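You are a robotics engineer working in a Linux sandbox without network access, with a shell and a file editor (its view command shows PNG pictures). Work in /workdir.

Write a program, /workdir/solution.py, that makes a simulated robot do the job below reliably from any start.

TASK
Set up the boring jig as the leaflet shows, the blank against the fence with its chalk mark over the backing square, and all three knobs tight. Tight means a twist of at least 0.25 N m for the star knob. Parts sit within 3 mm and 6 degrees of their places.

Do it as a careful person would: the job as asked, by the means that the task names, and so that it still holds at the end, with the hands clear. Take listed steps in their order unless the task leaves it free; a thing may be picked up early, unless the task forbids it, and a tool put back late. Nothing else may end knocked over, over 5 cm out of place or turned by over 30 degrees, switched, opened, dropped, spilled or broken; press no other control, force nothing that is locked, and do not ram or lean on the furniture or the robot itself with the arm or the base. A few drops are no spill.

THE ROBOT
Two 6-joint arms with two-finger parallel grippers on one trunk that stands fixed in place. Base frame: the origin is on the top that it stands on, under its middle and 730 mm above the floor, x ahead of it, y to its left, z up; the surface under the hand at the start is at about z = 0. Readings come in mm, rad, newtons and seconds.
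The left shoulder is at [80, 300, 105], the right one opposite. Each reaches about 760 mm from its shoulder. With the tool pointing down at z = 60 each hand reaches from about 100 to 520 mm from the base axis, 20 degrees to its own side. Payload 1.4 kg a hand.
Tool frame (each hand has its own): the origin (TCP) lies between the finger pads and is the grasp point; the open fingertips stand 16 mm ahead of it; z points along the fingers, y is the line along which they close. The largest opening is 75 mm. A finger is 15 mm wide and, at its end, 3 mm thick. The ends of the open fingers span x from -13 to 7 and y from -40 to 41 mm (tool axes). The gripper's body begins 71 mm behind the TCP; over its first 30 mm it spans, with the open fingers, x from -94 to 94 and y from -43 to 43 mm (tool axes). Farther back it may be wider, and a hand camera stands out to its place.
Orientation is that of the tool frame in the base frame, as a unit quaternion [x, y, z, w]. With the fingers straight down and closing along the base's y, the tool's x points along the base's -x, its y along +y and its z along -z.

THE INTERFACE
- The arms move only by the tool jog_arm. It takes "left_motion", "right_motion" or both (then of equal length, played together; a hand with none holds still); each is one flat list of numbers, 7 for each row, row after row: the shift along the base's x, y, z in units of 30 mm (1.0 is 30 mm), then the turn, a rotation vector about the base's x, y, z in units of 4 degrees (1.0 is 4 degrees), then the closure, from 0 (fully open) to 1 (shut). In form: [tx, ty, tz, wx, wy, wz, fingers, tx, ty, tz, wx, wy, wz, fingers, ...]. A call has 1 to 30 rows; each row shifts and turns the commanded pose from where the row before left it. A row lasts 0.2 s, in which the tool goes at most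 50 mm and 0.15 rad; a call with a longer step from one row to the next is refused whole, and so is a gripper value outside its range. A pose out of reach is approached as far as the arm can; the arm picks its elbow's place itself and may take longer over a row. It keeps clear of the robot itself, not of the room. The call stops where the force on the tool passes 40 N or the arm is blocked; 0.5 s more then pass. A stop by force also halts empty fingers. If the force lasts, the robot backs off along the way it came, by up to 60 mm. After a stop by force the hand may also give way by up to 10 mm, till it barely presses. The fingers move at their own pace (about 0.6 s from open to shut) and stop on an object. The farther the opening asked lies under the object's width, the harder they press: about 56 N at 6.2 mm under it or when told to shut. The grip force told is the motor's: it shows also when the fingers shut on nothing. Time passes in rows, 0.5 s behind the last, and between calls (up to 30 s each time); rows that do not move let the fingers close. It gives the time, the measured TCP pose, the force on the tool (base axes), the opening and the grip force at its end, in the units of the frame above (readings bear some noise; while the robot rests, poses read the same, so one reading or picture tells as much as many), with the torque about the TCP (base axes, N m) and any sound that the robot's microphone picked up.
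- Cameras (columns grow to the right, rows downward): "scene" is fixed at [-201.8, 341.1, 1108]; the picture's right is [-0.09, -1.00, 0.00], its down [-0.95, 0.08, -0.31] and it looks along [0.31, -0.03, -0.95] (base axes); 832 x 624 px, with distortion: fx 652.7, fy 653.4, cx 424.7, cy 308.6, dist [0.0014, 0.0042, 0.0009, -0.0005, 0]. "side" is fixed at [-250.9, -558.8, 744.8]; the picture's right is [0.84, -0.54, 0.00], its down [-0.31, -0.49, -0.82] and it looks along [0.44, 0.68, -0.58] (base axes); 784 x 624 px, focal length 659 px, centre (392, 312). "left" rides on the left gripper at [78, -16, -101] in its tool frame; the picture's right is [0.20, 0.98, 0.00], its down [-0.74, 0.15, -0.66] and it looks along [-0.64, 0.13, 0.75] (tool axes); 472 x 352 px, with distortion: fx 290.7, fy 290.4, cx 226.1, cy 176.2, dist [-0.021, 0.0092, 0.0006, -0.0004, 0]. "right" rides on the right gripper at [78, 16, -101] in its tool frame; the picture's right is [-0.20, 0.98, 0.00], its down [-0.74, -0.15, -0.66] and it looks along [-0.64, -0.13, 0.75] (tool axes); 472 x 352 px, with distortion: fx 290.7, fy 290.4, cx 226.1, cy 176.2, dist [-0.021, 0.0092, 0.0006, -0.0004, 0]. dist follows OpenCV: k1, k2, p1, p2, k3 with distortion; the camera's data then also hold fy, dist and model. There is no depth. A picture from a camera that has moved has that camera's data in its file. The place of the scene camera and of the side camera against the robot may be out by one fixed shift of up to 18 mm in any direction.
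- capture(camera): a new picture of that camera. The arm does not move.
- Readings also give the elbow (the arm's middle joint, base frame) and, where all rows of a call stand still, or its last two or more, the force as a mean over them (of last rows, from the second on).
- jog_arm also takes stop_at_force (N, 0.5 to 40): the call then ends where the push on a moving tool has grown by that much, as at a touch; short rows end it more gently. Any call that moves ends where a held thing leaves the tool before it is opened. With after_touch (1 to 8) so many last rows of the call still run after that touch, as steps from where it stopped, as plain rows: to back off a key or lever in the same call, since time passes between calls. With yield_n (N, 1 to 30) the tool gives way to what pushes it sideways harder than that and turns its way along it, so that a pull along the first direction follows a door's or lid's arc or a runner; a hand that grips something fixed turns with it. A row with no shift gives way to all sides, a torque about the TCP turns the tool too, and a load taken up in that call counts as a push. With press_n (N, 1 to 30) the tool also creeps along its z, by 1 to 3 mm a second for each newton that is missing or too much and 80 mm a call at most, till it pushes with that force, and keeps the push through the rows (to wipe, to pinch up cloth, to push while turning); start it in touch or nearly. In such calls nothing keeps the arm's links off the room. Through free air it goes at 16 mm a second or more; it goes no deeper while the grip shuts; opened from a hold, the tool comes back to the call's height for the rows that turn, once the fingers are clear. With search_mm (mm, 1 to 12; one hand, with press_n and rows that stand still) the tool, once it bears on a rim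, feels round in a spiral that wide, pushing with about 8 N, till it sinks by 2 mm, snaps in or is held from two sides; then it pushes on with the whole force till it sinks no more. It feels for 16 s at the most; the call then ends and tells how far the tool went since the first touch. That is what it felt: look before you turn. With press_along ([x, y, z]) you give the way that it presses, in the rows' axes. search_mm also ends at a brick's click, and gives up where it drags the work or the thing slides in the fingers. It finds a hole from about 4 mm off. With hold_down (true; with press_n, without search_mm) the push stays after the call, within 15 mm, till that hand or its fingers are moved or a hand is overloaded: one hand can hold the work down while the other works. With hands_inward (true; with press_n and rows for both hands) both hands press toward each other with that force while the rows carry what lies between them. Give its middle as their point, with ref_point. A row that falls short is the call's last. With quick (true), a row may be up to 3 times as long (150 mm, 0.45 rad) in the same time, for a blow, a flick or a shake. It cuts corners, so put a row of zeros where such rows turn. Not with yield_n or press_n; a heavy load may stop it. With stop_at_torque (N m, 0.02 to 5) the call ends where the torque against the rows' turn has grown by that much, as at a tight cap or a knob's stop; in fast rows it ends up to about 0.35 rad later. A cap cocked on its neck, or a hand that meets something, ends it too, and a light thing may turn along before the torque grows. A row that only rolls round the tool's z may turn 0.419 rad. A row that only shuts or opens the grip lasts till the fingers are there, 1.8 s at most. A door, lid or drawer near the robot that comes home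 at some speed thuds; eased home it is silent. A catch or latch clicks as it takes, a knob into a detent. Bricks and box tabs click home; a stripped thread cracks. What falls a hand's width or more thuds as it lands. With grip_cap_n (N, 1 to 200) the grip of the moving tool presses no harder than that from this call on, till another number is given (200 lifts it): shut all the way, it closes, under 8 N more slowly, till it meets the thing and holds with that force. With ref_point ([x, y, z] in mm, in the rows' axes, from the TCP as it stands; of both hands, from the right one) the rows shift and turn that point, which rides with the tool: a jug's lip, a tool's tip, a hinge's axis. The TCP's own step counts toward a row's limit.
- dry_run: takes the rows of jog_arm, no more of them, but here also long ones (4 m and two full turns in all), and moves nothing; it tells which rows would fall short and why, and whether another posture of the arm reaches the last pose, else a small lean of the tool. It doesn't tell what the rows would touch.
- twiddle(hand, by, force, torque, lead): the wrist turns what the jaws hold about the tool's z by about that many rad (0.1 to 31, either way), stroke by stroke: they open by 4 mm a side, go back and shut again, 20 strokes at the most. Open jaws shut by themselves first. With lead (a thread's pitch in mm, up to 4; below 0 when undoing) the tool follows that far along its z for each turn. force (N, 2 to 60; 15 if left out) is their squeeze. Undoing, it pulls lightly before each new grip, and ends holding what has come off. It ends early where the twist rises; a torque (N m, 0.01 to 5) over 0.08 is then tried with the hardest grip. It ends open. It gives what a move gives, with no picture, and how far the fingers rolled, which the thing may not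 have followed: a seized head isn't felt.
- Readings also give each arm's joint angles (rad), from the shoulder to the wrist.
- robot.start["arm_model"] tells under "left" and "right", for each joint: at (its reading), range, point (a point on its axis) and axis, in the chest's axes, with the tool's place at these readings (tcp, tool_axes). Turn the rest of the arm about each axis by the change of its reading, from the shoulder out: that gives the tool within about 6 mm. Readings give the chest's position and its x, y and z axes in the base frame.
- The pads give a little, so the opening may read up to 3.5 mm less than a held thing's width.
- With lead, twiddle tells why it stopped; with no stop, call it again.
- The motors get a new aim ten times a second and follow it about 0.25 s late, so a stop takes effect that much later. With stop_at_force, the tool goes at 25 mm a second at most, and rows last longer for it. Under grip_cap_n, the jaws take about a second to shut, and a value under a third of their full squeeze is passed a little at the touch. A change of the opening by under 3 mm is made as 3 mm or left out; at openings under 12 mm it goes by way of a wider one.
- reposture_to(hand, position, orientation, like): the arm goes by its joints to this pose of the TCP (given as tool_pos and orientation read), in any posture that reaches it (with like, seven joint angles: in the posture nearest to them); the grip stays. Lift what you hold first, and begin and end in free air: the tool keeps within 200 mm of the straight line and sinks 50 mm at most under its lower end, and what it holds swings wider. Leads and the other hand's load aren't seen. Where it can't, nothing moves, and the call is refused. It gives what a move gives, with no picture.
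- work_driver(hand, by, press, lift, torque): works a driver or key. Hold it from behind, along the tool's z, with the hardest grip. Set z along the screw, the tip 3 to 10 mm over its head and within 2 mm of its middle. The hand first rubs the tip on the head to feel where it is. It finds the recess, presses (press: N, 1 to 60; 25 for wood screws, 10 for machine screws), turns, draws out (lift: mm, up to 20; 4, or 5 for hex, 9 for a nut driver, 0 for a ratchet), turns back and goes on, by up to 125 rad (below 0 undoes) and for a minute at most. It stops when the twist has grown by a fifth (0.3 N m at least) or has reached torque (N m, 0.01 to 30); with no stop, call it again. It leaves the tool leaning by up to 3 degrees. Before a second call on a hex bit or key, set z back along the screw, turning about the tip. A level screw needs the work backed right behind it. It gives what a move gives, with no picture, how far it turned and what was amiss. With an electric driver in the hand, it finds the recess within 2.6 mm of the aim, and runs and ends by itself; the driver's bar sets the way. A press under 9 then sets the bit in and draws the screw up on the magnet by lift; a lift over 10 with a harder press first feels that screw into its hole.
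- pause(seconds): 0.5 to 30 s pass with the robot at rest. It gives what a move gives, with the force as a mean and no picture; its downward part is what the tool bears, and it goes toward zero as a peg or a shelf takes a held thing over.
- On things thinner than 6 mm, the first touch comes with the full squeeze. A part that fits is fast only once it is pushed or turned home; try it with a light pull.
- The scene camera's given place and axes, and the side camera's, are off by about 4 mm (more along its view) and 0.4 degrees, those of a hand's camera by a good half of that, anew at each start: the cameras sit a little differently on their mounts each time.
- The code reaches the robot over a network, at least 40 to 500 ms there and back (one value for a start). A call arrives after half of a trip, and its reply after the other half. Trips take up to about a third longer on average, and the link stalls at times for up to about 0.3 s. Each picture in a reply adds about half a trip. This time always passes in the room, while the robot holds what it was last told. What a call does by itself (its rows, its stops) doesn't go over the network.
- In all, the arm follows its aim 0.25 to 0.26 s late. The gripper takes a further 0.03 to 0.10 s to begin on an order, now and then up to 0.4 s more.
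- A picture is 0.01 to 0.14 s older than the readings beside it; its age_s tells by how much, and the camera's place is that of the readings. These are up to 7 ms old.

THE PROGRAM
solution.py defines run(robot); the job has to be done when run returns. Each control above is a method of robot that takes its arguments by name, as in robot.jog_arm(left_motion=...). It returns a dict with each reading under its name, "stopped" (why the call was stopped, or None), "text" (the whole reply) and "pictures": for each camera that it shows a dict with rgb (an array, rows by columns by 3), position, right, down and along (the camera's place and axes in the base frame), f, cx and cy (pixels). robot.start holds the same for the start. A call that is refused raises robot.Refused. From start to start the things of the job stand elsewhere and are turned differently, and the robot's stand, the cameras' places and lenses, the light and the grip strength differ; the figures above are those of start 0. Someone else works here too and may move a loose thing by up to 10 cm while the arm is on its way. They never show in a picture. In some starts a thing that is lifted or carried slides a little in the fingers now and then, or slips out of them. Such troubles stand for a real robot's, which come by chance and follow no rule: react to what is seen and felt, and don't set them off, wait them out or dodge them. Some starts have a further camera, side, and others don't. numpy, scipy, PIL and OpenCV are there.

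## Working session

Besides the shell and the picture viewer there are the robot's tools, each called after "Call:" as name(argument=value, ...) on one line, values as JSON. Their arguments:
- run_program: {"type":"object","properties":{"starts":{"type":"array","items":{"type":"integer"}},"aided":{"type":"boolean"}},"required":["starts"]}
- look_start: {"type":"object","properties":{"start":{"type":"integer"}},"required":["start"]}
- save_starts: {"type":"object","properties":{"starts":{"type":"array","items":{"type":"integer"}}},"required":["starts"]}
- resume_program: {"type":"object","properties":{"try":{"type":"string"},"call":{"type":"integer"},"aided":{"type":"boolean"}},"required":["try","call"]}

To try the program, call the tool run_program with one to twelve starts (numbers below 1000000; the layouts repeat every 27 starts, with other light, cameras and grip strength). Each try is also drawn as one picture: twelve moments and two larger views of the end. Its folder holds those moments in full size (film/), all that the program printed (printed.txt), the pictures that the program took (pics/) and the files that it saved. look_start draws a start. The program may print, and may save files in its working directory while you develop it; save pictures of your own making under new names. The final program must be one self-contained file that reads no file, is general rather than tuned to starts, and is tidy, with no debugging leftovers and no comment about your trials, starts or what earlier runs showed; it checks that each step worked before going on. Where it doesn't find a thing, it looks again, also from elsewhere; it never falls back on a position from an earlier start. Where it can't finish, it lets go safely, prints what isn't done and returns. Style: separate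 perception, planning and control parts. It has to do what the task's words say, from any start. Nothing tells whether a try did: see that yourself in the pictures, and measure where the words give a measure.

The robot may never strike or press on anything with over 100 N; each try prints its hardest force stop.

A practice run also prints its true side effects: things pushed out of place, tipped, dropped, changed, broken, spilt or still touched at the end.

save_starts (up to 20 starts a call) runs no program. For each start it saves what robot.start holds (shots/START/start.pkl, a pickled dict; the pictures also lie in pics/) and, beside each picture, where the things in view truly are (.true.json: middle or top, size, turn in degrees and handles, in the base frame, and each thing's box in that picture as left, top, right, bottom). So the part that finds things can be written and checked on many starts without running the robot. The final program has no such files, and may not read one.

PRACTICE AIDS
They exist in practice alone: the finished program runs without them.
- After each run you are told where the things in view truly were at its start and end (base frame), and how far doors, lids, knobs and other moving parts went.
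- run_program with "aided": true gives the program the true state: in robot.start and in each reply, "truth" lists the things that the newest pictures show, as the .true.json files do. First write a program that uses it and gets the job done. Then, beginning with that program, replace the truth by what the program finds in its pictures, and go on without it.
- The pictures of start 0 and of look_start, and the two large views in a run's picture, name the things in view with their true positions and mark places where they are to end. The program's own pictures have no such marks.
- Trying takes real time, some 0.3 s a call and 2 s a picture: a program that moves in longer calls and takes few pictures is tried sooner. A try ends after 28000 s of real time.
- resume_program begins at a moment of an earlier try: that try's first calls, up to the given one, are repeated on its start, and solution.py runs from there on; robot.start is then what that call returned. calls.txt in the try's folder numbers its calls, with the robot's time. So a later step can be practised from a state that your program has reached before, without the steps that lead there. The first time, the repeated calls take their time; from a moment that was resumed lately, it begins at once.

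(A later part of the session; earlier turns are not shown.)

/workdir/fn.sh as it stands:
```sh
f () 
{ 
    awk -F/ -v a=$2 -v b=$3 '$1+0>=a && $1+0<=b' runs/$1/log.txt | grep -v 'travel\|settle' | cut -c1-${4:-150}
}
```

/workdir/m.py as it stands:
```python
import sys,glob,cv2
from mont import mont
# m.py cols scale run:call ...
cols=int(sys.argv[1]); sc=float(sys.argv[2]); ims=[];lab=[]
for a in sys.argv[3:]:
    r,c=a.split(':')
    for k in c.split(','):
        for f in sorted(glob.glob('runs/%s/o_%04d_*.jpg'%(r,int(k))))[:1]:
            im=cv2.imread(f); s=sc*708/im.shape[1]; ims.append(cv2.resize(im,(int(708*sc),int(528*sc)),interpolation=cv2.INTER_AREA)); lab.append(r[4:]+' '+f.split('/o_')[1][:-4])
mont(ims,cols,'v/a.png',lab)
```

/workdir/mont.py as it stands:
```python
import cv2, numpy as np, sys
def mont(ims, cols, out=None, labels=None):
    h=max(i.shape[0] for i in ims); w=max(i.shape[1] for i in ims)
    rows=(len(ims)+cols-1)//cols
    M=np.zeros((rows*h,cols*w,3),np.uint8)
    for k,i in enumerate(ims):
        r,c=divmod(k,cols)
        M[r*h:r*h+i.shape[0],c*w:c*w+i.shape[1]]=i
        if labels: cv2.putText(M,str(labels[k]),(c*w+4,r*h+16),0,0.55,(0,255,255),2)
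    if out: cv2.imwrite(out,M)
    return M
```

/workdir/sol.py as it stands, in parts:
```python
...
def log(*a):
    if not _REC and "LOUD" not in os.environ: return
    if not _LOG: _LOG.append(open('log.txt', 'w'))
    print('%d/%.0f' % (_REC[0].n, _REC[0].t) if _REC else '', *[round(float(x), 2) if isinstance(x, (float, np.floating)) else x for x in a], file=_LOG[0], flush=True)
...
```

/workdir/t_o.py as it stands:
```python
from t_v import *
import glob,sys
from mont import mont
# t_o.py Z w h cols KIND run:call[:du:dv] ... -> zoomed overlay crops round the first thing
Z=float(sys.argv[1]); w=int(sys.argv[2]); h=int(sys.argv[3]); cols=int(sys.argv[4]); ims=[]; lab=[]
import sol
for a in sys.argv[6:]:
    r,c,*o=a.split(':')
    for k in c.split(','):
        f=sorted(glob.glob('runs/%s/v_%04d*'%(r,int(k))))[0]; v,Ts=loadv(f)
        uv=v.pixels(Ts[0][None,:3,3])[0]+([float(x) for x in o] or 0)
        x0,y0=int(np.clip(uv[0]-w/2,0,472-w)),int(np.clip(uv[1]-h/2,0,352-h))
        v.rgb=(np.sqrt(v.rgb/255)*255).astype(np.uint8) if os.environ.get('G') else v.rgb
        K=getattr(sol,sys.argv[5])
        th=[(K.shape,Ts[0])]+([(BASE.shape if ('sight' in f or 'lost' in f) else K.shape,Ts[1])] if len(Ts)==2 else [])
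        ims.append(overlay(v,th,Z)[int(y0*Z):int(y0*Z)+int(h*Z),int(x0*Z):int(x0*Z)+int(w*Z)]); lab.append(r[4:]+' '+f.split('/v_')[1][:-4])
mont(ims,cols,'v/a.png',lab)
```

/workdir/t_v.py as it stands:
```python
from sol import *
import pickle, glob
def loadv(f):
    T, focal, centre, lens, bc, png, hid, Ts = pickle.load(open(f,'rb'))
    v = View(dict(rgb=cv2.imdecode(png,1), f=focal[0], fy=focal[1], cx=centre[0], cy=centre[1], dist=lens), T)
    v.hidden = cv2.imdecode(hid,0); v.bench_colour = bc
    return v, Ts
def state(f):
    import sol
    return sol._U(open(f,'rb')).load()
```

View /workdir/v/a.png

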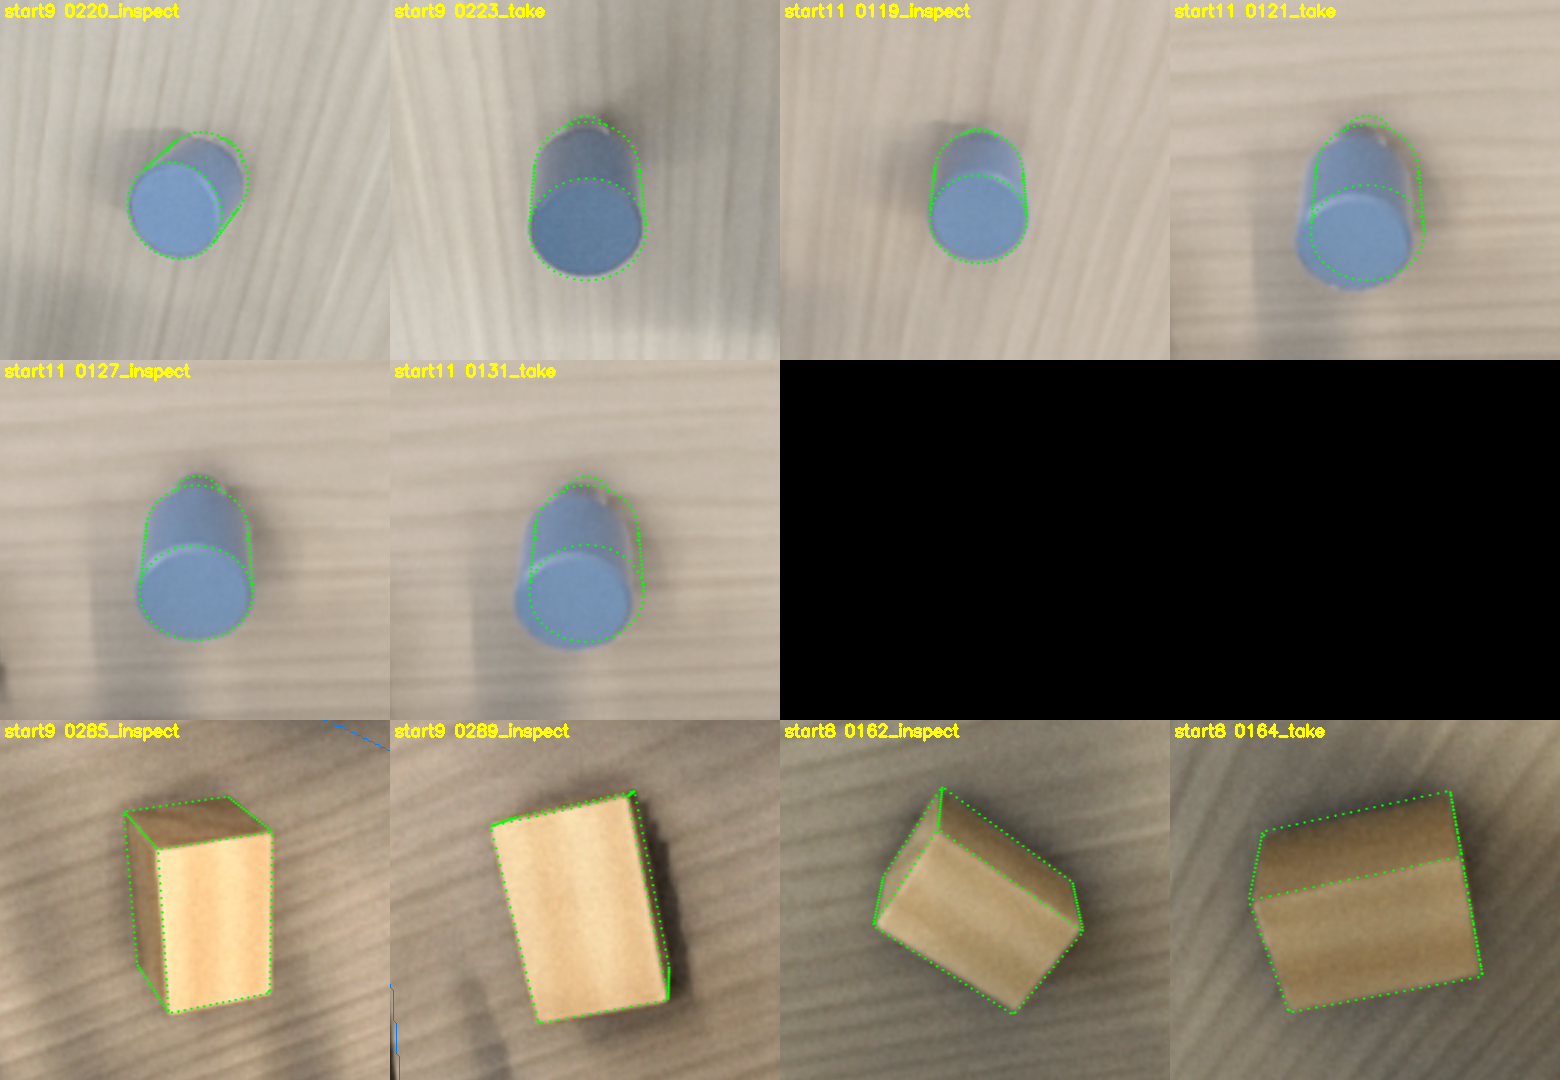

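```bash
cd /workdir; . fn.sh; f 022_start11 192 196; f 022_start8 632 636; f 022_start9 316 345; ls runs/022_start9/o_03[012]* runs/022_start3/o_0[12]*sight* | tr '\n' ' '; python3 m.py 3 0.85 022_start8:172,197,635 022_start11:195 022_start9:322 022_start3:203
```

```text
192/430     gripped 45.1 46 58.0
195/435   base False 0.15 210 [-0.38 -0.28  0.2   0.   -0.08 -0.28]
195/435   base False 0.15 210 [-0.38 -0.28  0.2   0.   -0.08 -0.28]
195/435 TROUBLE the place of the blank does not show clearly
634/1182    adrift [  3.93  -1.49 -11.86] [-0.5  0.9  5.8]
635/1182   base False 0.27 265 [ 0.68 -1.21 -0.47 -0.06  0.16  0.06]
635/1182   base False 0.27 265 [ 0.68 -1.21 -0.47 -0.06  0.16  0.06]
635/1182 TROUBLE the place of the blank does not show clearly
318/596   in hand 0.28 349 [-0.58  0.01  0.27] [-0.08  0.04  0.1 ]
318/596   or slid 0.63 363 [0.17 0.08 4.61] [ 0.12  5.4  -0.02]
319/600     lower [-0.96  0.53  1.39] [-1.2 -4.5 -0.7]
320/602     lower [-0.24  0.07  1.71] [-1.9 -1.2  1.1]
327/619   examine blank [1.24 0.76 0.63] [ 1.16 -2.63 -3.1  -0.54  0.35  0.01]
327/619   examine pin holder [0. 0. 0.] [0. 0. 0. 0. 0. 0.]
327/619  plan left 0 1.5 61 True 22.0 [ 5.  -1.6 11. ]
329/627   refine blank 0.52 544 [-1.13  0.05  0.51 -0.05  0.03 -0.48]
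332/633     at grasp [-0.11 -0.08 -0.36] [ 2.6 -2.4  0.3]
333/635     gripped 45.5 46 54.9
337/645   base True 0.74 245 [ 0.85  0.57 -0.71 -0.19 -0.05 -0.52]
337/645   in hand 0.56 329 [ 0.09 -0.05 -0.4 ] [ 0.04  0.63 -0.06]
337/645   or slid 0.6 313 [ 0.65 -0.17 -1.08] [-0.03  0.99  0.1 ]
339/648   base True 0.78 279 [-0.76 -0.42 -0.21 -0.16 -0.02 -0.65]
340/651     peck (0, 0) [ 1.78 -3.29 -3.91] [ 2.2 -3.   1.1]
341/654     lower [ 1.48 -3.38 16.61] [-1.6  1.4  1.7]
342/657     lower [ 1.21 -3.58 16.51] [ 0.1 -1.   3. ]
344/659   base True 0.71 249 [ 0.34  0.2   0.34 -0.13 -0.06 -0.61]
344/659   in hand 0.53 297 [ 0.16 -0.08 -0.23] [0.01 0.16 0.15]
344/659   or slid 0.53 303 [ 0.5  -0.23 -0.63] [-0.    0.36  0.33]
runs/022_start3/o_0100_sight.jpg runs/022_start3/o_0107_sight.jpg runs/022_start3/o_0129_sight.jpg runs/022_start3/o_0136_sight.jpg runs/022_start3/o_0157_sight.jpg runs/022_start3/o_0162_sight.jpg runs/022_start3/o_0178_sight.jpg runs/022_start3/o_0183_sight.jpg runs/022_start3/o_0201_sight.jpg runs/022_start3/o_0204_sight.jpg runs/022_start3/o_0237_sight.jpg runs/022_start3/o_0243_sight.jpg runs/022_start3/o_0298_sight.jpg runs/022_start9/o_0301_inspect.jpg runs/022_start9/o_0301_take.jpg runs/022_start9/o_0303_inspect.jpg runs/022_start9/o_0307_inspect.jpg runs/022_start9/o_0307_take.jpg runs/022_start9/o_0309_inspect.jpg runs/022_start9/o_0311_take.jpg runs/022_start9/o_0318_sight.jpg runs/022_start9/o_0327_inspect.jpg runs/022_start9/o_0329_take.jpg 
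```

View /workdir/v/a.png

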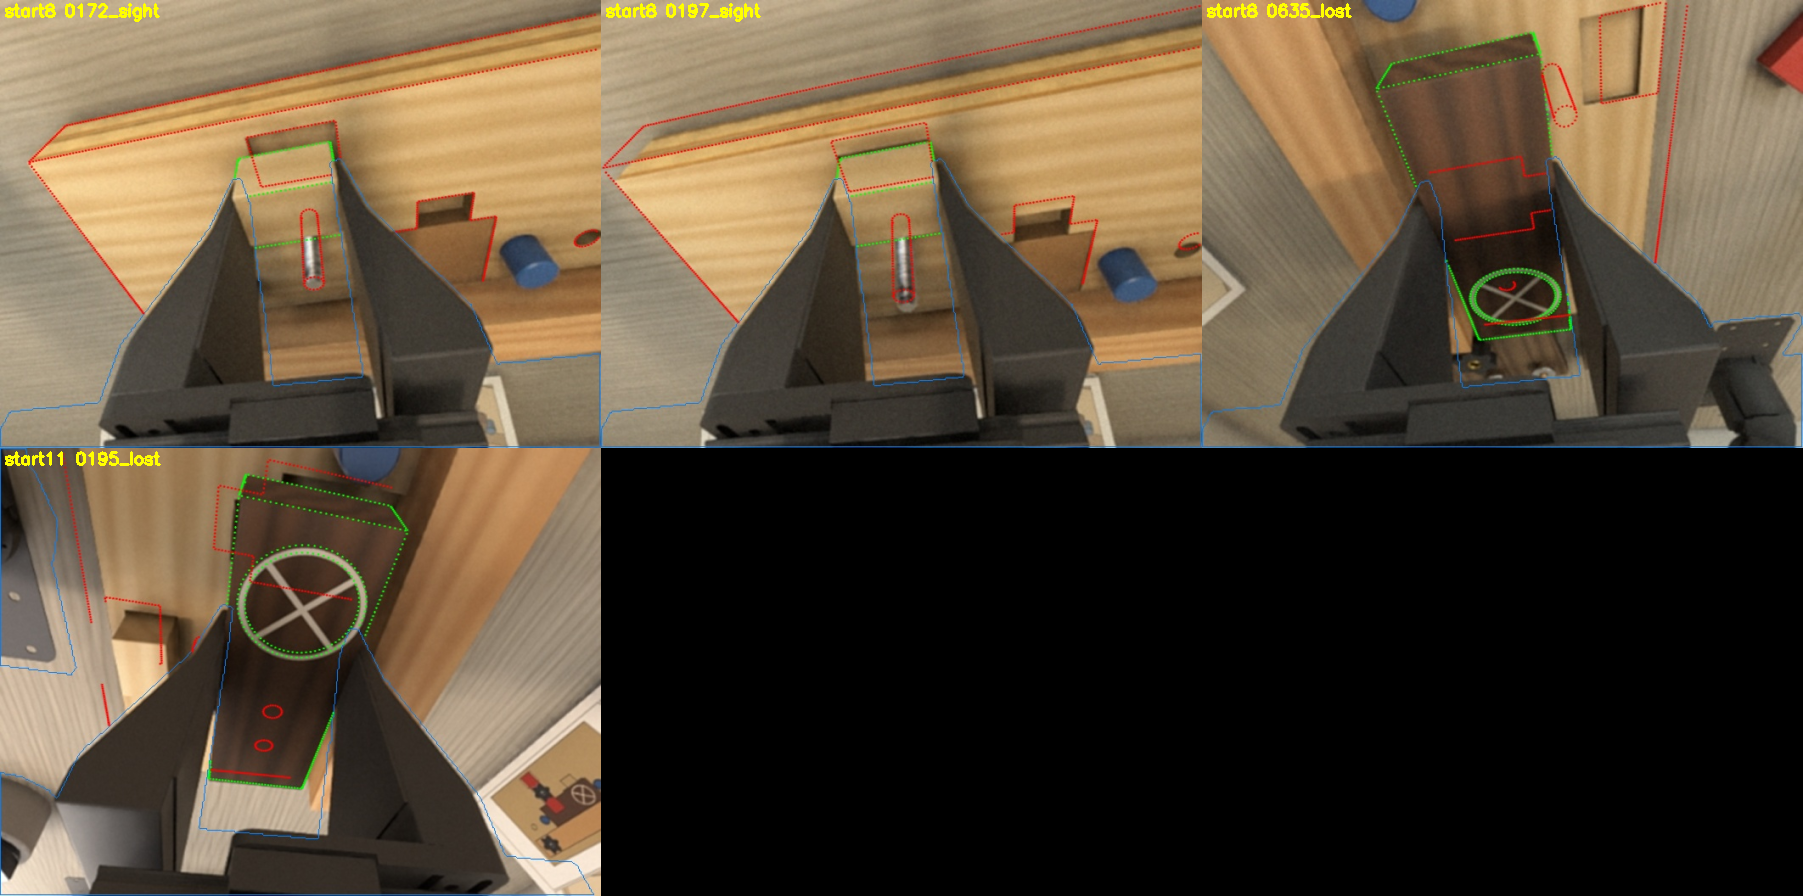

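```bash
cd /workdir; . fn.sh; f 022_start3 150 190 130| grep -v 'or slid'; echo; f 022_start11 139 184 130 | grep -v 'or slid'; echo; f 022_start3 198 224 130 | grep -v 'or slid'
```

```text
150/310   refine heel block 0.51 173 [ 0.09  0.51  0.03  0.08 -0.05 -0.59]
153/316     at grasp [-0.16 -0.58 -0.39] [0.6 2.  0. ]
154/317     gripped 35.0 36 56.1
157/324   base True 0.57 708 [ 0.74 -0.16  0.55  0.1  -0.51  0.04]
157/324   in hand 0.7 70 [-0.43  0.19 -0.16] [ 0.04  1.25 -0.09]
159/329     gauge 1.33 [1.43 0.13 2.68] [0.6 0.9 3.4]
162/331   base True 0.49 655 [-0.07  0.74 -0.35  0.18 -0.68  0.2 ]
165/338     peck (0, 0) [ 0.64 -0.23  1.67] [ 2.1 -0.6  7.2]
168/343     peck (0, 0) [ 0.23  0.1  -1.87] [-1.4 -0.3  2.9]
171/348     peck (0.9, 0) [ 1.39 -0.18  0.68] [0.3 0.4 4.4]
175/355     peck (-0.9, 0) [ 0.01  0.27 -1.84] [-0.4 -0.2  3. ]
178/358   base True 0.51 691 [-0.41 -0.04  0.57  0.16 -0.32  0.09]
178/358   in hand 0.61 86 [ 0.21 -0.13  0.82] [-0.03 -0.74  0.14]
180/363     gauge 0.15 [ 0.56 -0.5   3.86] [ 0.1 -0.6  3.1]
183/366   base True 0.48 666 [ 0.42  0.15 -0.23  0.15 -0.68  0.09]
184/369     peck (0, 0) [ 0.7  -0.09 -3.35] [ 0.8 -0.2  2.1]
185/371     lower [ 0.6  -0.07  0.48] [0.3 1.  4.3]
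190/375   base True 0.52 362 [ 0.08 -0.55  0.32  0.14 -0.55  0.1 ]
190/375   refine heel block 0.66 126 [-0.16  0.45 -0.25  0.14 -0.01  0.26]
190/375   refine heel block 0.72 123 [ 0.77  0.54 -1.37  0.34 -1.05  0.33]
190/375 STEP blank

139/343   examine heel block [0.97 0.57 0.83] [ 1.23 -1.44  0.01 -0.07  0.05  1.39]
139/343   examine clamp bar [0. 0. 0.] [0. 0. 0. 0. 0. 0.]
139/343  plan left -12 2.46 39 True 4.0 [ 35. -69.   9.]
141/348   refine heel block 0.53 173 [ 1.59  2.46  0.02 -0.05  0.    0.22]
144/353     at grasp [ 0.42  0.63 -0.7 ] [-3.2 10.2 -2. ]
145/354     gripped 23.1 24 58.3
148/360   base True 0.59 306 [ 0.05  0.37 -0.92 -0.46  0.28  0.28]
148/360   in hand 0.76 60 [ 1.16  0.36 -0.72] [0.06 0.82 0.15]
150/365     gauge 2.09 [-0.14 -1.94  1.88] [2.7 0.5 2.4]
153/368   base True 0.64 276 [ 0.24 -0.12 -0.06 -0.44  0.2   0.21]
156/374     peck (0, 0) [ 0.18 -0.81 -0.35] [-0.5 -1.4  4.7]
159/379     peck (0, 0) [ 0.62 -1.62 -0.64] [0.1 0.2 5.3]
162/384     peck (0.9, 0) [ 0.49 -1.07 -0.53] [-2.  -1.8  5.5]
165/389     peck (-0.9, 0) [ 0.85  1.94 -0.39] [-2.5 -1.8  2.6]
168/392   base True 0.61 303 [-0.21 -0.43  0.15 -0.41  0.32  0.06]
168/392   in hand 0.76 48 [-0.37 -0.2   0.62] [0.12 0.51 0.05]
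170/397     gauge 1.35 [-0.14 -0.08  2.63] [-0.5 -0.5  5.1]
173/400   base True 0.61 285 [-0.08  0.39 -0.21 -0.47  0.23  0.25]
175/404     peck (0, 0) [ 0.73 -1.09 -0.28] [ 0.  -1.4  4.8]
179/411     peck (0, 0.9) [ 0.6   0.67 -3.44] [0.3 0.  1.1]
184/415   base False 0.32 325 [-0.55 -0.95  1.05 -0.12  0.08  2.86]
184/415   refine heel block 0.36 127 [ 0.05  0.37  0.01 -0.   -0.03  2.3 ]
184/415   refine heel block 0.37 127 [ 0.06  0.42  0.33 -0.51 -0.2   2.35]
184/415 STEP blank

198/393     gripped 45.5 46 55.8
201/400   base True 0.62 259 [-2.33  0.29 -2.03  0.55  0.1   0.15]
201/400   in hand 0.57 354 [-0.48  0.09 -0.13] [0.2  0.23 0.02]
204/405   base True 0.65 311 [ 1.44  0.01  0.55  0.29  0.29 -0.12]
207/412     peck (0, 0) [ 0.53 -0.32 -5.38] [ 0.5  0.8 -1.2]
208/414     lower [ 0.15 -0.58  7.5 ] [-1.9 -0.6 -1.8]
209/416     lower [ 1.3  -0.17  0.29] [ 0.1 -0.3 -0.5]
214/421   base True 0.68 348 [-1.39  1.77 -0.97  0.28  0.05 -0.11]
214/421   refine blank 0.32 437 [ 1.04 -1.84  0.1   0.21  0.03  1.92]
214/421   refine blank 0.64 530 [ 2.94 -2.46  0.7   0.46 -1.46  0.02]
216/423   base True 0.55 459 [ 1.84 -1.62  1.55  0.11  0.17 -0.11]
219/430     behind [ 1.02 -0.08  1.2 ] [-0.1 -0.5  0. ]
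220/432     pushed 1.32 [-2.6 -0.7 -0.6]
224/436   base True 0.73 436 [ 0.1  -0.55  0.97  0.08  0.12  0.14]
224/436   refine blank 0.72 248 [ 0.25 -1.39 -0.25  0.03  0.05 -0.25]
224/436   refine blank 0.73 248 [ 0.29 -1.14 -0.67  0.17  0.04 -0.21]
224/436 STEP clamp bar
```

```bash
cd /workdir; . fn.sh; f 022_start24 125 180 130| grep -v 'or slid'; echo;  f 022_start12 136 185 130 | grep -v 'or slid'
```

```text
125/298   base True 0.68 401 [ 0.01  0.18  0.17 -0.12  0.04  0.04]
125/298   refine washer 0.46 72 [ 0.11 -0.55 -0.11 -0.06 -0.02 -0.32]
125/298   refine washer 0.45 72 [ 0.19 -0.04 -1.29  1.73  2.4   1.66]
125/298 STEP left star knob
127/303   examine star knob [0.82 0.6  0.52 0.29 0.25 0.43] [ 0.52  1.48 -0.97  1.12 -0.14  0.57]
127/303   examine knob board [0.82 0.54 0.58 0.22 0.16 0.51] [-1.34  1.15  1.19  0.05 -0.02 -0.01]
127/303   examine star knob [1.1  0.72 0.59] [ -1.34   0.03   0.37 -10.55   2.61  -1.94]
127/303  plan left -12 0.95 53 True 1.6 [-115.    53.4   50.4]
129/311   refine star knob 0.5 237 [-1.11 -0.19  0.37  0.42  1.54 -0.14]
132/317     at grasp [-0.12  0.15  0.97] [-0.8 -0.1 -0.4]
133/319     gripped 36.7 38 56.2
136/324   base True 0.8 595 [-0.22 -0.13 -0.07  0.05 -0.15  0.01]
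136/324   in hand 0.57 135 [0.51 0.11 0.16] [0.02 0.18 0.07]
138/330     gauge 1.12 [0.53 0.09 0.47] [-0.5  0.4  2.5]
141/333   base True 0.79 559 [-0.2  -0.01  0.18 -0.04 -0.15  0.06]
144/340     peck (0, 0) [ 0.18  0.46 -0.93] [0.6 0.5 2.6]
148/348     peck (0, 0) [ 0.83 -0.22 -0.91] [-0.6  0.   2.4]
152/356     peck (0.9, 0) [ 0.13  0.78 -0.92] [-2.2  0.5  1.2]
155/361     peck (-0.9, 0) [ 0.58 -0.03 -0.87] [0.6 1.7 2.2]
158/365   base True 0.78 599 [-0.04  0.81  0.    0.04 -0.17  0.28]
158/365   in hand 0.57 162 [-0.23 -0.06  0.34] [ 0.01 -0.12 -0.1 ]
160/371     gauge 0.84 [1.03 0.68 0.75] [-0.2 -0.6  1.1]
163/374   base True 0.79 556 [-0.01 -0.03 -0.1   0.01 -0.2   0.2 ]
165/379     peck (0, 0) [ 0.51  0.09 -0.79] [0.5 0.8 2.6]
169/387     peck (0, 0.9) [ 0.26  0.23 -0.93] [0.5 0.  5.2]
172/393     peck (0, -0.9) [ 1.07  0.24 -0.66] [0.2 0.2 1.8]
175/398     peck (1.7, 0) [-0.1   0.23 -0.26] [-0.5 -0.4  2.1]
178/404     peck (-1.7, 0) [ 1.1   0.51 -0.45] [-0.7 -0.2  3.2]

136/326   base True 0.59 427 [ 0.08 -0.36  0.03 -0.19  0.19 -0.16]
136/326   refine washer 0.32 72 [-0.33 -0.93  0.08  0.13 -0.08  0.01]
136/326   refine washer 0.51 72 [-0.23 -1.45  0.91  3.69 -0.42  1.59]
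136/326 STEP left star knob
138/332   examine star knob [0.69 0.68 0.39 0.26 0.31 0.33] [-0.88 -0.17 -2.63  0.79  0.45  0.13]
138/332   examine knob board [0.73 0.63 0.45 0.18 0.16 0.44] [-1.97 -1.6  -0.02 -0.01  0.08  0.23]
138/332   examine star knob [0.21 0.58 0.14 0.1  0.3  0.13] [-1.54 -5.53  2.9  -0.88  4.17  1.84]
138/332  plan left 0 1.3 57 True 1.6 [-115.    53.4   50.4]
141/346   refine star knob 0.59 232 [ 0.5  -0.09  0.14 -1.4  -0.36  0.23]
145/355     at grasp [-0.26 -0.39 -2.57] [-2.9 -0.8  0.1]
146/358     at grasp [ 0.56 -0.27  0.32] [-2.5 -1.9 -1.1]
147/359     gripped 40.6 42 53.7
151/368   base True 0.77 191 [-0.08  0.05 -0.17  0.14  0.16 -0.12]
151/368   in hand 0.6 172 [-0.64  0.15 -0.42] [0.08 0.13 0.04]
153/374     gauge 1.16 [ 0.42 -0.14  0.42] [0.7 0.3 2.7]
156/378   base True 0.82 166 [ 0.15  0.07 -0.21  0.03  0.02 -0.2 ]
158/383     peck (0, 0) [ 0.93 -0.11 -0.52] [3.2 0.1 2.1]
162/391     peck (0, 0) [ 0.42 -0.14 -0.45] [0.2 0.3 1.7]
166/399     peck (0.9, 0) [ 1.01 -0.05 -0.63] [ 0.2 -0.4  2.4]
170/407     peck (-0.9, 0) [-0.18 -0.6  -0.2 ] [-1.3  0.3  1.9]
173/411   base True 0.76 184 [ 0.4  -0.45  0.2   0.14  0.08 -0.13]
173/411   in hand 0.53 168 [-0.3   0.02  0.07] [-0.03 -0.12 -0.08]
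175/417     gauge 0.2 [ 0.14 -0.43  1.39] [1.1 1.3 0.9]
178/420   base True 0.82 162 [-0.71 -0.09 -0.17  0.03  0.01 -0.37]
181/427     peck (0, 0) [ 0.71  0.69 -0.58] [1.7 0.3 2.8]
184/433     peck (0, 0.9) [ 0.4   0.92 -0.53] [-0.2  0.   1. ]
```

```bash
cd /workdir; . fn.sh; f 022_start1 138 216 120| grep -v 'or slid\|examine\|base T' | awk 'NR<20 || NR>52'; echo; for s in 24 12 1 25 3 8 11 9; do echo == $s; grep -B3 -A3 ' range' runs/022_start$s/log.txt | grep 'peck\|range\|swing' | cut -c1-90; done
```

```text
138/320   refine washer 0.51 72 [ 0.57  0.15 -0.17 -0.02 -0.01  1.13]
138/320   refine washer 0.0 0 [ 0.48  0.99 -4.1   1.71 -2.6   0.12]
138/320 STEP left star knob
139/325    adrift [-11.81   2.3    1.71] [ 0.1 -0.1 -1.7]
140/325  plan left 0 0.75 53 True 1.6 [-115.    53.4   50.4]
142/330   refine star knob 0.64 233 [ 0.91 -0.79 -0.61  0.24 -0.16 -0.11]
144/333    adrift [11.85 -3.02  0.23] [ 0.3 -0.4 -1. ]
146/338     at grasp [0.29 0.35 0.41] [2.  0.  0.2]
147/339     gripped 36.5 38 52.8
150/344   in hand 0.5 142 [-0.78  0.12 -0.12] [-0.04  0.02 -0.08]
152/350     gauge 0.98 [ 0.   -1.09  0.6 ] [-2.4 -0.1 -0.7]
156/355     peck (0, 0) [ 1.26  1.48 -1.77] [-5.3  2.5 -0.9]
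156/355     range [-190.   50.]
157/360     swing True -180.0 0.5 [3.03 1.34 0.24] 0.12 36.5
158/361     swing True -180.0 0.5 [2.47 1.72 0.83] -0.06 36.5
159/362     swing True -180.0 0.5 [3.23 0.95 0.18] 0.02 36.5
160/363     swing True -190.0 0.53 [2.86 0.36 0.46] 0.1 36.5
163/371     swing True 50.0 0.53 [ 2.25  0.3  -0.11] -0.04 56.5
166/381     swing True -190.0 1.19 [ 2.08  0.29 -0.71] 0.16 36.5

== 24
265/573     peck (0, 0) [ 0.72  0.13 -1.19] [0.9 0.5 3. ]
265/573     range [-60.  10.]
266/574     swing True 10.0 0.0 [ 1.15 -0.52  0.35] -1.37 36.7
267/577     swing True -60.0 0.19 [ 0.01 -0.54  0.5 ] 0.07 36.7
268/578     swing True -60.0 0.19 [ 0.07 -0.55  1.08] 0.09 36.7
429/888     peck (0, 0) [ 0.36  0.25 -0.99] [1.5 0.5 3.6]
430/890     range [-220.   20.]
431/896     swing True -180.0 0.5 [ 0.86  1.38 -0.03] 0.08 36.5
432/897     swing True -180.0 0.5 [-0.31  1.49  0.42] 0.0 36.5
433/898     swing True -180.0 0.5 [0.82 1.13 0.06] -0.02 36.5
== 12
344/744     peck (0, 0) [ 0.4   0.55 -1.17] [1.8 0.2 3.3]
344/744     range [-160.   70.]
345/750     swing True -160.0 0.44 [ 0.17 -0.24  0.06] 0.14 40.2
346/751     swing True -160.0 0.44 [-1.14 -0.56  0.53] 0.06 40.2
347/752     swing True -160.0 0.44 [-0.14 -0.34 -0.22] 0.04 40.2
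442/1004     peck (0, 0) [-0.03  0.03 -1.02] [ 0.7 -1.5  1.5]
442/1004     range [-210.   30.]
443/1009     swing True -180.0 0.5 [-0.31 -1.52  0.22] 0.08 40.6
444/1010     swing True -180.0 0.5 [-0.76 -1.2   0.09] 0.01 40.6
445/1011     swing True -180.0 0.5 [-0.22 -1.61  0.08] 0.03 40.6
== 1
156/355     peck (0, 0) [ 1.26  1.48 -1.77] [-5.3  2.5 -0.9]
156/355     range [-190.   50.]
157/360     swing True -180.0 0.5 [3.03 1.34 0.24] 0.12 36.5
158/361     swing True -180.0 0.5 [2.47 1.72 0.83] -0.06 36.5
159/362     swing True -180.0 0.5 [3.23 0.95 0.18] 0.02 36.5
259/608     peck (0, 0) [-0.13 -0.38 -0.95] [-0.1  0.4  2.5]
262/613     peck (0.9, 0) [-0.05  0.02 -1.17] [0.9 1.1 3.3]
262/613     range [-210.   30.]
263/618     swing True -180.0 0.5 [ 0.19  0.23 -0.6 ] 0.11 40.5
264/619     swing True -180.0 0.5 [-0.48 -0.36 -0.09] 0.04 40.5
265/620     swing True -180.0 0.5 [ 0.1  -0.08 -0.6 ] 0.07 40.5
== 25
179/448     peck (0, 0) [ 0.69  0.22 -1.1 ] [1.8 0.6 4.1]
179/448     range [-170.   60.]
180/453     swing True -170.0 0.47 [2.35 5.65 0.35] 0.08 40.5
181/454     swing True -170.0 0.47 [1.52 5.94 0.61] 0.08 40.5
182/455     swing True -170.0 0.47 [2.43 5.67 0.57] 0.08 40.5
258/662     peck (0, 0) [ 0.16 -0.65 -1.  ] [0.2 0.6 1.6]
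258/662     range [-220.   20.]
259/668     swing True -180.0 0.5 [1.18 0.25 0.43] 0.1 40.3
260/668     swing True -180.0 0.5 [0.76 0.81 0.56] 0.05 40.3
261/669     swing True -180.0 0.5 [1.34 0.1  0.24] 0.08 40.3
== 3
392/767     peck (0, 0) [-0.01  0.75 -1.  ] [0.6 0.7 3.8]
392/767     range [-180.   70.]
393/772     swing True -180.0 0.5 [-0.64 -0.56 -0.32] 0.13 36.5
394/773     swing True -180.0 0.5 [-1.26 -1.04  0.14] 0.06 36.5
395/774     swing True -180.0 0.5 [-0.27 -0.75 -0.3 ] 0.04 36.5
== 8
758/1411     peck (0, 0) [ 0.47 -0.09 -1.31] [-0.7  1.7  1.1]
758/1411     range [-110.   50.]
759/1415     swing True -110.0 0.31 [ 1.28 -0.63  0.47] 0.15 36.7
760/1416     swing True -110.0 0.31 [ 1.51 -0.4   0.99] -0.01 36.7
761/1417     swing True -110.0 0.31 [ 1.86 -0.51  0.54] 0.0 36.7
== 11
289/608     peck (0, 0) [ 0.9   0.73 -1.46] [ 1.9 -1.8  4.7]
289/608     range [-50.  80.]
290/611     swing True 80.0 0.0 [ 2.77 -9.93  0.44] -1.1 37.4
291/615     swing True -50.0 0.36 [-8.91  4.46  0.05] 0.14 37.1
292/616     swing True -50.0 0.36 [-9.43  4.31  0.7 ] 0.01 37.1
== 9
465/935     peck (0, 0) [-0.5   0.21 -1.04] [ 1.4 -1.9  2.9]
465/935     range [-20.   0.]
466/936     swing True 0.0 0.0 [-0.44  0.17  0.48] 0.01 40.5
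467/938     swing True -20.0 0.06 [-1.36  0.17  0.68] 0.1 40.5
468/938     swing True -20.0 0.06 [-1.04  0.36  1.29] 0.12 40.5
```

```bash
cd /workdir; . fn.sh; f 022_start3 253 296 150| grep -v 'or slid\|board\|holder'; echo; f 022_start24 237 256 150 | grep -v 'or slid\|board\|holder'; f 022_start24 409 416 150 | grep -v 'or slid\|board\|holder'; ls runs/022_start3/o_02[5-9]* | tr '\n' ' '; G=1 python3 t_o.py 2.4 170 150 4 KNOB 022_start3:254,256,267,269,277,279,288,290 022_start24:238,240,411,413
```

```text
254/491   examine star knob [0.82 0.62 0.51 0.49 0.37 0.51] [ 0.41 -0.34 -5.87  0.88  0.18  0.84]
254/491  plan left 24 1.67 53 False 0.0 [103. -48.  12.]
256/498   refine star knob 0.54 246 [-0.21  2.42 -0.13 -0.77 -0.07 -1.  ]
260/506     at grasp [0.15 1.49 3.97] [ 0.4  0.6 -0.5]
261/508     at grasp [-1.1   0.24 -1.33] [9.8 9.6 1.6]
262/509     gripped 0.0 38 43.5
264/511 TROUBLE the fingers did not close on the star knob
267/516   examine star knob [0.01 0.12 0.04] [-32.33  23.17  12.93   7.21 -90.91  12.67]
267/516   examine star knob [0.77 0.61 0.58 0.61 0.53 0.45] [21.16 87.35 -0.26  0.22  2.33  3.41]
267/516   examine star knob [0.61 0.53 0.45 0.41 0.38 0.42] [-0.19  1.25 -5.92  0.37 -0.05 -1.57]
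267/516  plan left 45 4.51 53 False 0.0 [-85. -48.  12.]
269/538   refine star knob 0.43 250 [-0.69 -0.31 -0.56 -1.15 -1.57 -0.67]
273/545     at grasp [-0.52 -1.78 -5.14] [-0.6  0.   0.5]
274/547 TROUBLE the fingers met something beside the star knob
277/553   examine star knob [0.78 0.56 0.54 0.43 0.32 0.51] [ 0.31 -2.36  0.31  0.78 -1.62 -1.62]
277/553   examine star knob [0.79 0.61 0.5  0.49 0.39 0.48] [-0.8  -0.18 -6.69 -0.44 -0.31 -1.41]
277/553  plan left 45 3.56 57 False 0.0 [103. -48.  12.]
279/562   refine star knob 0.47 252 [ 0.76  3.24  0.65  0.53  0.87 -0.47]
283/570     at grasp [-0.63 -0.14 -1.18] [-3.4 -2.2  0. ]
284/572     at grasp [1.85 0.95 4.55] [3.3 4.1 1. ]
285/573 TROUBLE the fingers met something beside the star knob
288/579   examine star knob [0.78 0.57 0.53 0.39 0.29 0.51] [-1.29 -2.37 -0.6  -0.64 -1.1   0.51]
288/579   examine star knob [0.77 0.6  0.5  0.43 0.35 0.48] [-0.5   0.51  0.28  0.38 -0.13  0.41]
288/579  plan left 45 3.55 57 False 0.0 [103. -48.  12.]
290/588   refine star knob 0.47 252 [ 0.48  3.72  0.61  0.6   1.13 -0.06]
294/596     at grasp [0.03 0.33 0.46] [-2.3 -2.3 -0.7]
295/597     gripped 40.5 42 56.0

238/515   examine star knob [0.81 0.61 0.51 0.4  0.32 0.48] [ 0.    1.21 -1.27 -0.87 -1.28 -0.11]
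238/515   examine star knob [1.06 0.7  0.58] [-0.15 -0.12  0.15 -0.03 -0.05 -0.07]
238/515  plan left -12 0.95 53 True 1.6 [-115.    53.4   50.4]
240/522   refine star knob 0.51 237 [-0.49 -0.89  0.29  0.18  1.57 -0.37]
243/528     at grasp [-0.84 -0.54 -1.27] [-0.8 -2.1 -0.4]
244/530     at grasp [ 1.34 -0.37  3.55] [ 0.1  0.9 -1.2]
245/532 TROUBLE the fingers met something beside the star knob
248/536   examine star knob [0.78 0.59 0.51 0.42 0.34 0.47] [ 0.44  0.89 -0.15 -0.1  -1.28  0.7 ]
248/536   examine star knob [1.05 0.7  0.58 0.57 0.42 0.53] [ 0.04  0.34 -0.23  0.11  0.09  0.25]
248/536  plan left -12 0.95 53 True 1.6 [-115.    53.4   50.4]
250/543   refine star knob 0.49 237 [-0.68 -0.37  0.25  0.24  1.17 -0.56]
253/550     at grasp [-0.52 -0.18 -1.17] [ 0.7 -0.2  0.6]
254/551     gripped 36.5 38 56.1
409/840   base True 0.76 645 [ 0.56  0.77 -0.15  0.09 -0.13  0.29]
409/840   refine star knob 0.22 237 [ 0.78 -0.22 -0.   -0.   -0.   -0.73]
409/840   refine star knob 0.23 234 [ 0.58  0.08  0.1   1.2   0.99 -1.55]
409/840 STEP right star knob
409/840  plan left 0 3.07 53 True 1.6 [115.   53.4  50.4]
411/845   refine star knob 0.1 215 [-0.28 -0.16  0.09  0.64  0.68 -1.62]
411/845   examine star knob [0.83 0.59 0.54 0.44 0.32 0.54] [ 2.32  2.6  14.68  0.67 -0.03  0.36]
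411/845 TROUBLE the star knob is not under the hand
413/853   examine star knob [0.76 0.62 0.47 0.32 0.35 0.35] [ 0.93 -0.19  0.14 -0.01 -1.47 -0.14]
413/853  plan left 0 0.12 53 True 1.6 [115.   53.4  50.4]
415/860   refine star knob 0.6 232 [-0.87  0.67 -0.    0.01  1.49  0.26]
runs/022_start3/o_0252_check.jpg runs/022_start3/o_0254_inspect.jpg runs/022_start3/o_0256_take.jpg runs/022_start3/o_0267_inspect.jpg runs/022_start3/o_0269_take.jpg runs/022_start3/o_0277_inspect.jpg runs/022_start3/o_0279_take.jpg runs/022_start3/o_0288_inspect.jpg runs/022_start3/o_0290_take.jpg runs/022_start3/o_0298_sight.jpg 
```

```bash
cd /workdir; cat > t_st.py <<'E'
import re,glob,sys,numpy as np
np.set_printoptions(precision=2,suppress=True,linewidth=200)
num=lambda s:[float(x) for x in re.findall(r'-?\d+\.?\d*(?:e-?\d+)?',s)]
M=[];G=[]
for f in glob.glob('runs/%s_*/log.txt'%sys.argv[1]):
    for l in open(f):
        if ' settle ' in l: M.append(num(l.split('settle')[1])[:3])
        if 'at grasp' in l: G.append(num(l.split('grasp')[1])[:3])
for A in (np.array(M),np.array(G)):
    print(len(A),'mean',A.mean(0),'rms',A.std(0),'|z| pct',np.percentile(abs(A[:,2]),[50,80,95,99]),'lat pct',np.percentile(np.hypot(A[:,0],A[:,1]),[50,80,95,99]))
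E
python3 t_st.py 022; for s in 24 12 3 1 8 9 11 25; do grep -B2 STEP runs/022_start$s/log.txt | grep refine | awk '{ $1=""; print }' | paste - - | cut -c8-150; done | sort | grep -v 'washer\|fence\|square'; G=1 python3 t_o.py 2.4 170 150 4 KNOB 022_start24:409,490 022_start12:400,502 022_start1:216,324 022_start25:235,320
```

```text
528 mean [0.11 0.01 0.06] rms [0.73 0.6  0.96] |z| pct [0.44 0.94 2.07 3.37] lat pct [0.7  1.14 1.63 2.2 ]
88 mean [-0.08  0.15 -0.01] rms [0.74 0.59 1.3 ] |z| pct [0.61 1.23 2.66 4.63] lat pct [0.66 1.06 1.73 2.58]
 blank 0.72 248 [ 0.25 -1.39 -0.25 0.03 0.05 -0.25]	 refine blank 0.73 248 [ 0.29 -1.14 -0.67 0.17 0.04 -0.21]
 blank 0.81 329 [ 0.54 -1.58 -0. 0.03 0.06 0.13]	 refine blank 0.81 328 [ 0.55 -1.55 -0.08 0.11 0.13 0.15]
 clamp bar 0.41 299 [-0.87 -0.25 0.1 -0.12 -0.11 0.01]	 refine clamp bar 0.44 299 [-0.93 -0.25 0.35 -0.48 -0.9 0.04]
 clamp bar 0.51 299 [-0.22 0. -0.14 -0.07 -0.08 -0.03]	 refine clamp bar 0.57 268 [ 0.04 0.19 -0.89 -0.36 -0.65 0.11]
 clamp bar 0.58 299 [ 0.79 -0.15 0.26 -0.03 -0.27 0.34]	 refine clamp bar 0.74 299 [ 0.44 -0.15 -2.29 -0.12 -5.28 0.27]
 heel block 0.36 127 [ 0.05 0.37 0.01 -0. -0.03 2.3 ]	 refine heel block 0.37 127 [ 0.06 0.42 0.33 -0.51 -0.2 2.35]
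 heel block 0.66 126 [-0.16 0.45 -0.25 0.14 -0.01 0.26]	 refine heel block 0.72 123 [ 0.77 0.54 -1.37 0.34 -1.05 0.33]
 star knob 0.13 232 [ 0.82 0.25 -0.01 -0. -0.02 1.09]	 refine star knob 0.14 229 [ 1.36 1.15 -1.25 -0.18 -0.81 0.71]
 star knob 0.19 233 [ 0.04 -0.25 0.02 0.03 0.02 -0.52]	 refine star knob 0.27 233 [-0.22 0.39 0.39 5.42 2.9 1.43]
 star knob 0.22 237 [ 0.78 -0.22 -0. -0. -0. -0.73]	 refine star knob 0.23 234 [ 0.58 0.08 0.1 1.2 0.99 -1.55]
 star knob 0.45 229 [ 0.03 0.13 -0.43 0.02 0.06 3.65]	 refine star knob 0.66 230 [ 1.68 -0.09 -2.9 -0.39 -0.64 3.92]
 stop pin 0.38 105 [ 0.03 0.75 -0.07 0.04 -0.03 1.16]	 refine stop pin 0.58 69 [-1.08 3.74 -7.48 2.91 -4.69 -3.2 ]
 stop pin 0.4 103 [-0.23 0.31 -0.12 0.13 0.16 0.98]	 refine stop pin 0.62 73 [-0.33 0.68 -4.94 2.98 -5.23 2.31]
 stop pin 0.4 105 [ 1.21 1.52 -0.23 0.15 -0.06 -1.34]	 refine stop pin 0.61 69 [-1.24 -3.54 -7.29 -3.42 -3.62 4.4 ]
 stop pin 0.4 105 [ 1.25 1.01 -0.18 0.04 -0.1 -1.85]	 refine stop pin 0.61 74 [-0.03 -0.84 -3.82 -1.71 -0.92 -4.89]
 stop pin 0.4 99 [ 1.73 -0.56 -0.23 -0.03 -0.09 -4.71]	 refine stop pin 0.74 72 [-1.05 1.56 -5.08 1.77 -0.6 1.7 ]
 stop pin 0.42 104 [ 1.51 -0.64 -0.24 -0.03 -0.07 -4.55]	 refine stop pin 0.76 74 [-0.19 0.98 -3.64 1.59 -1.12 0.14]
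 stop pin 0.44 105 [ 0.91 0.81 -0.05 0.09 -0.03 -0.28]	 refine stop pin 0.65 73 [ 0.88 1.69 -4.35 0.45 -1.45 4.34]
```

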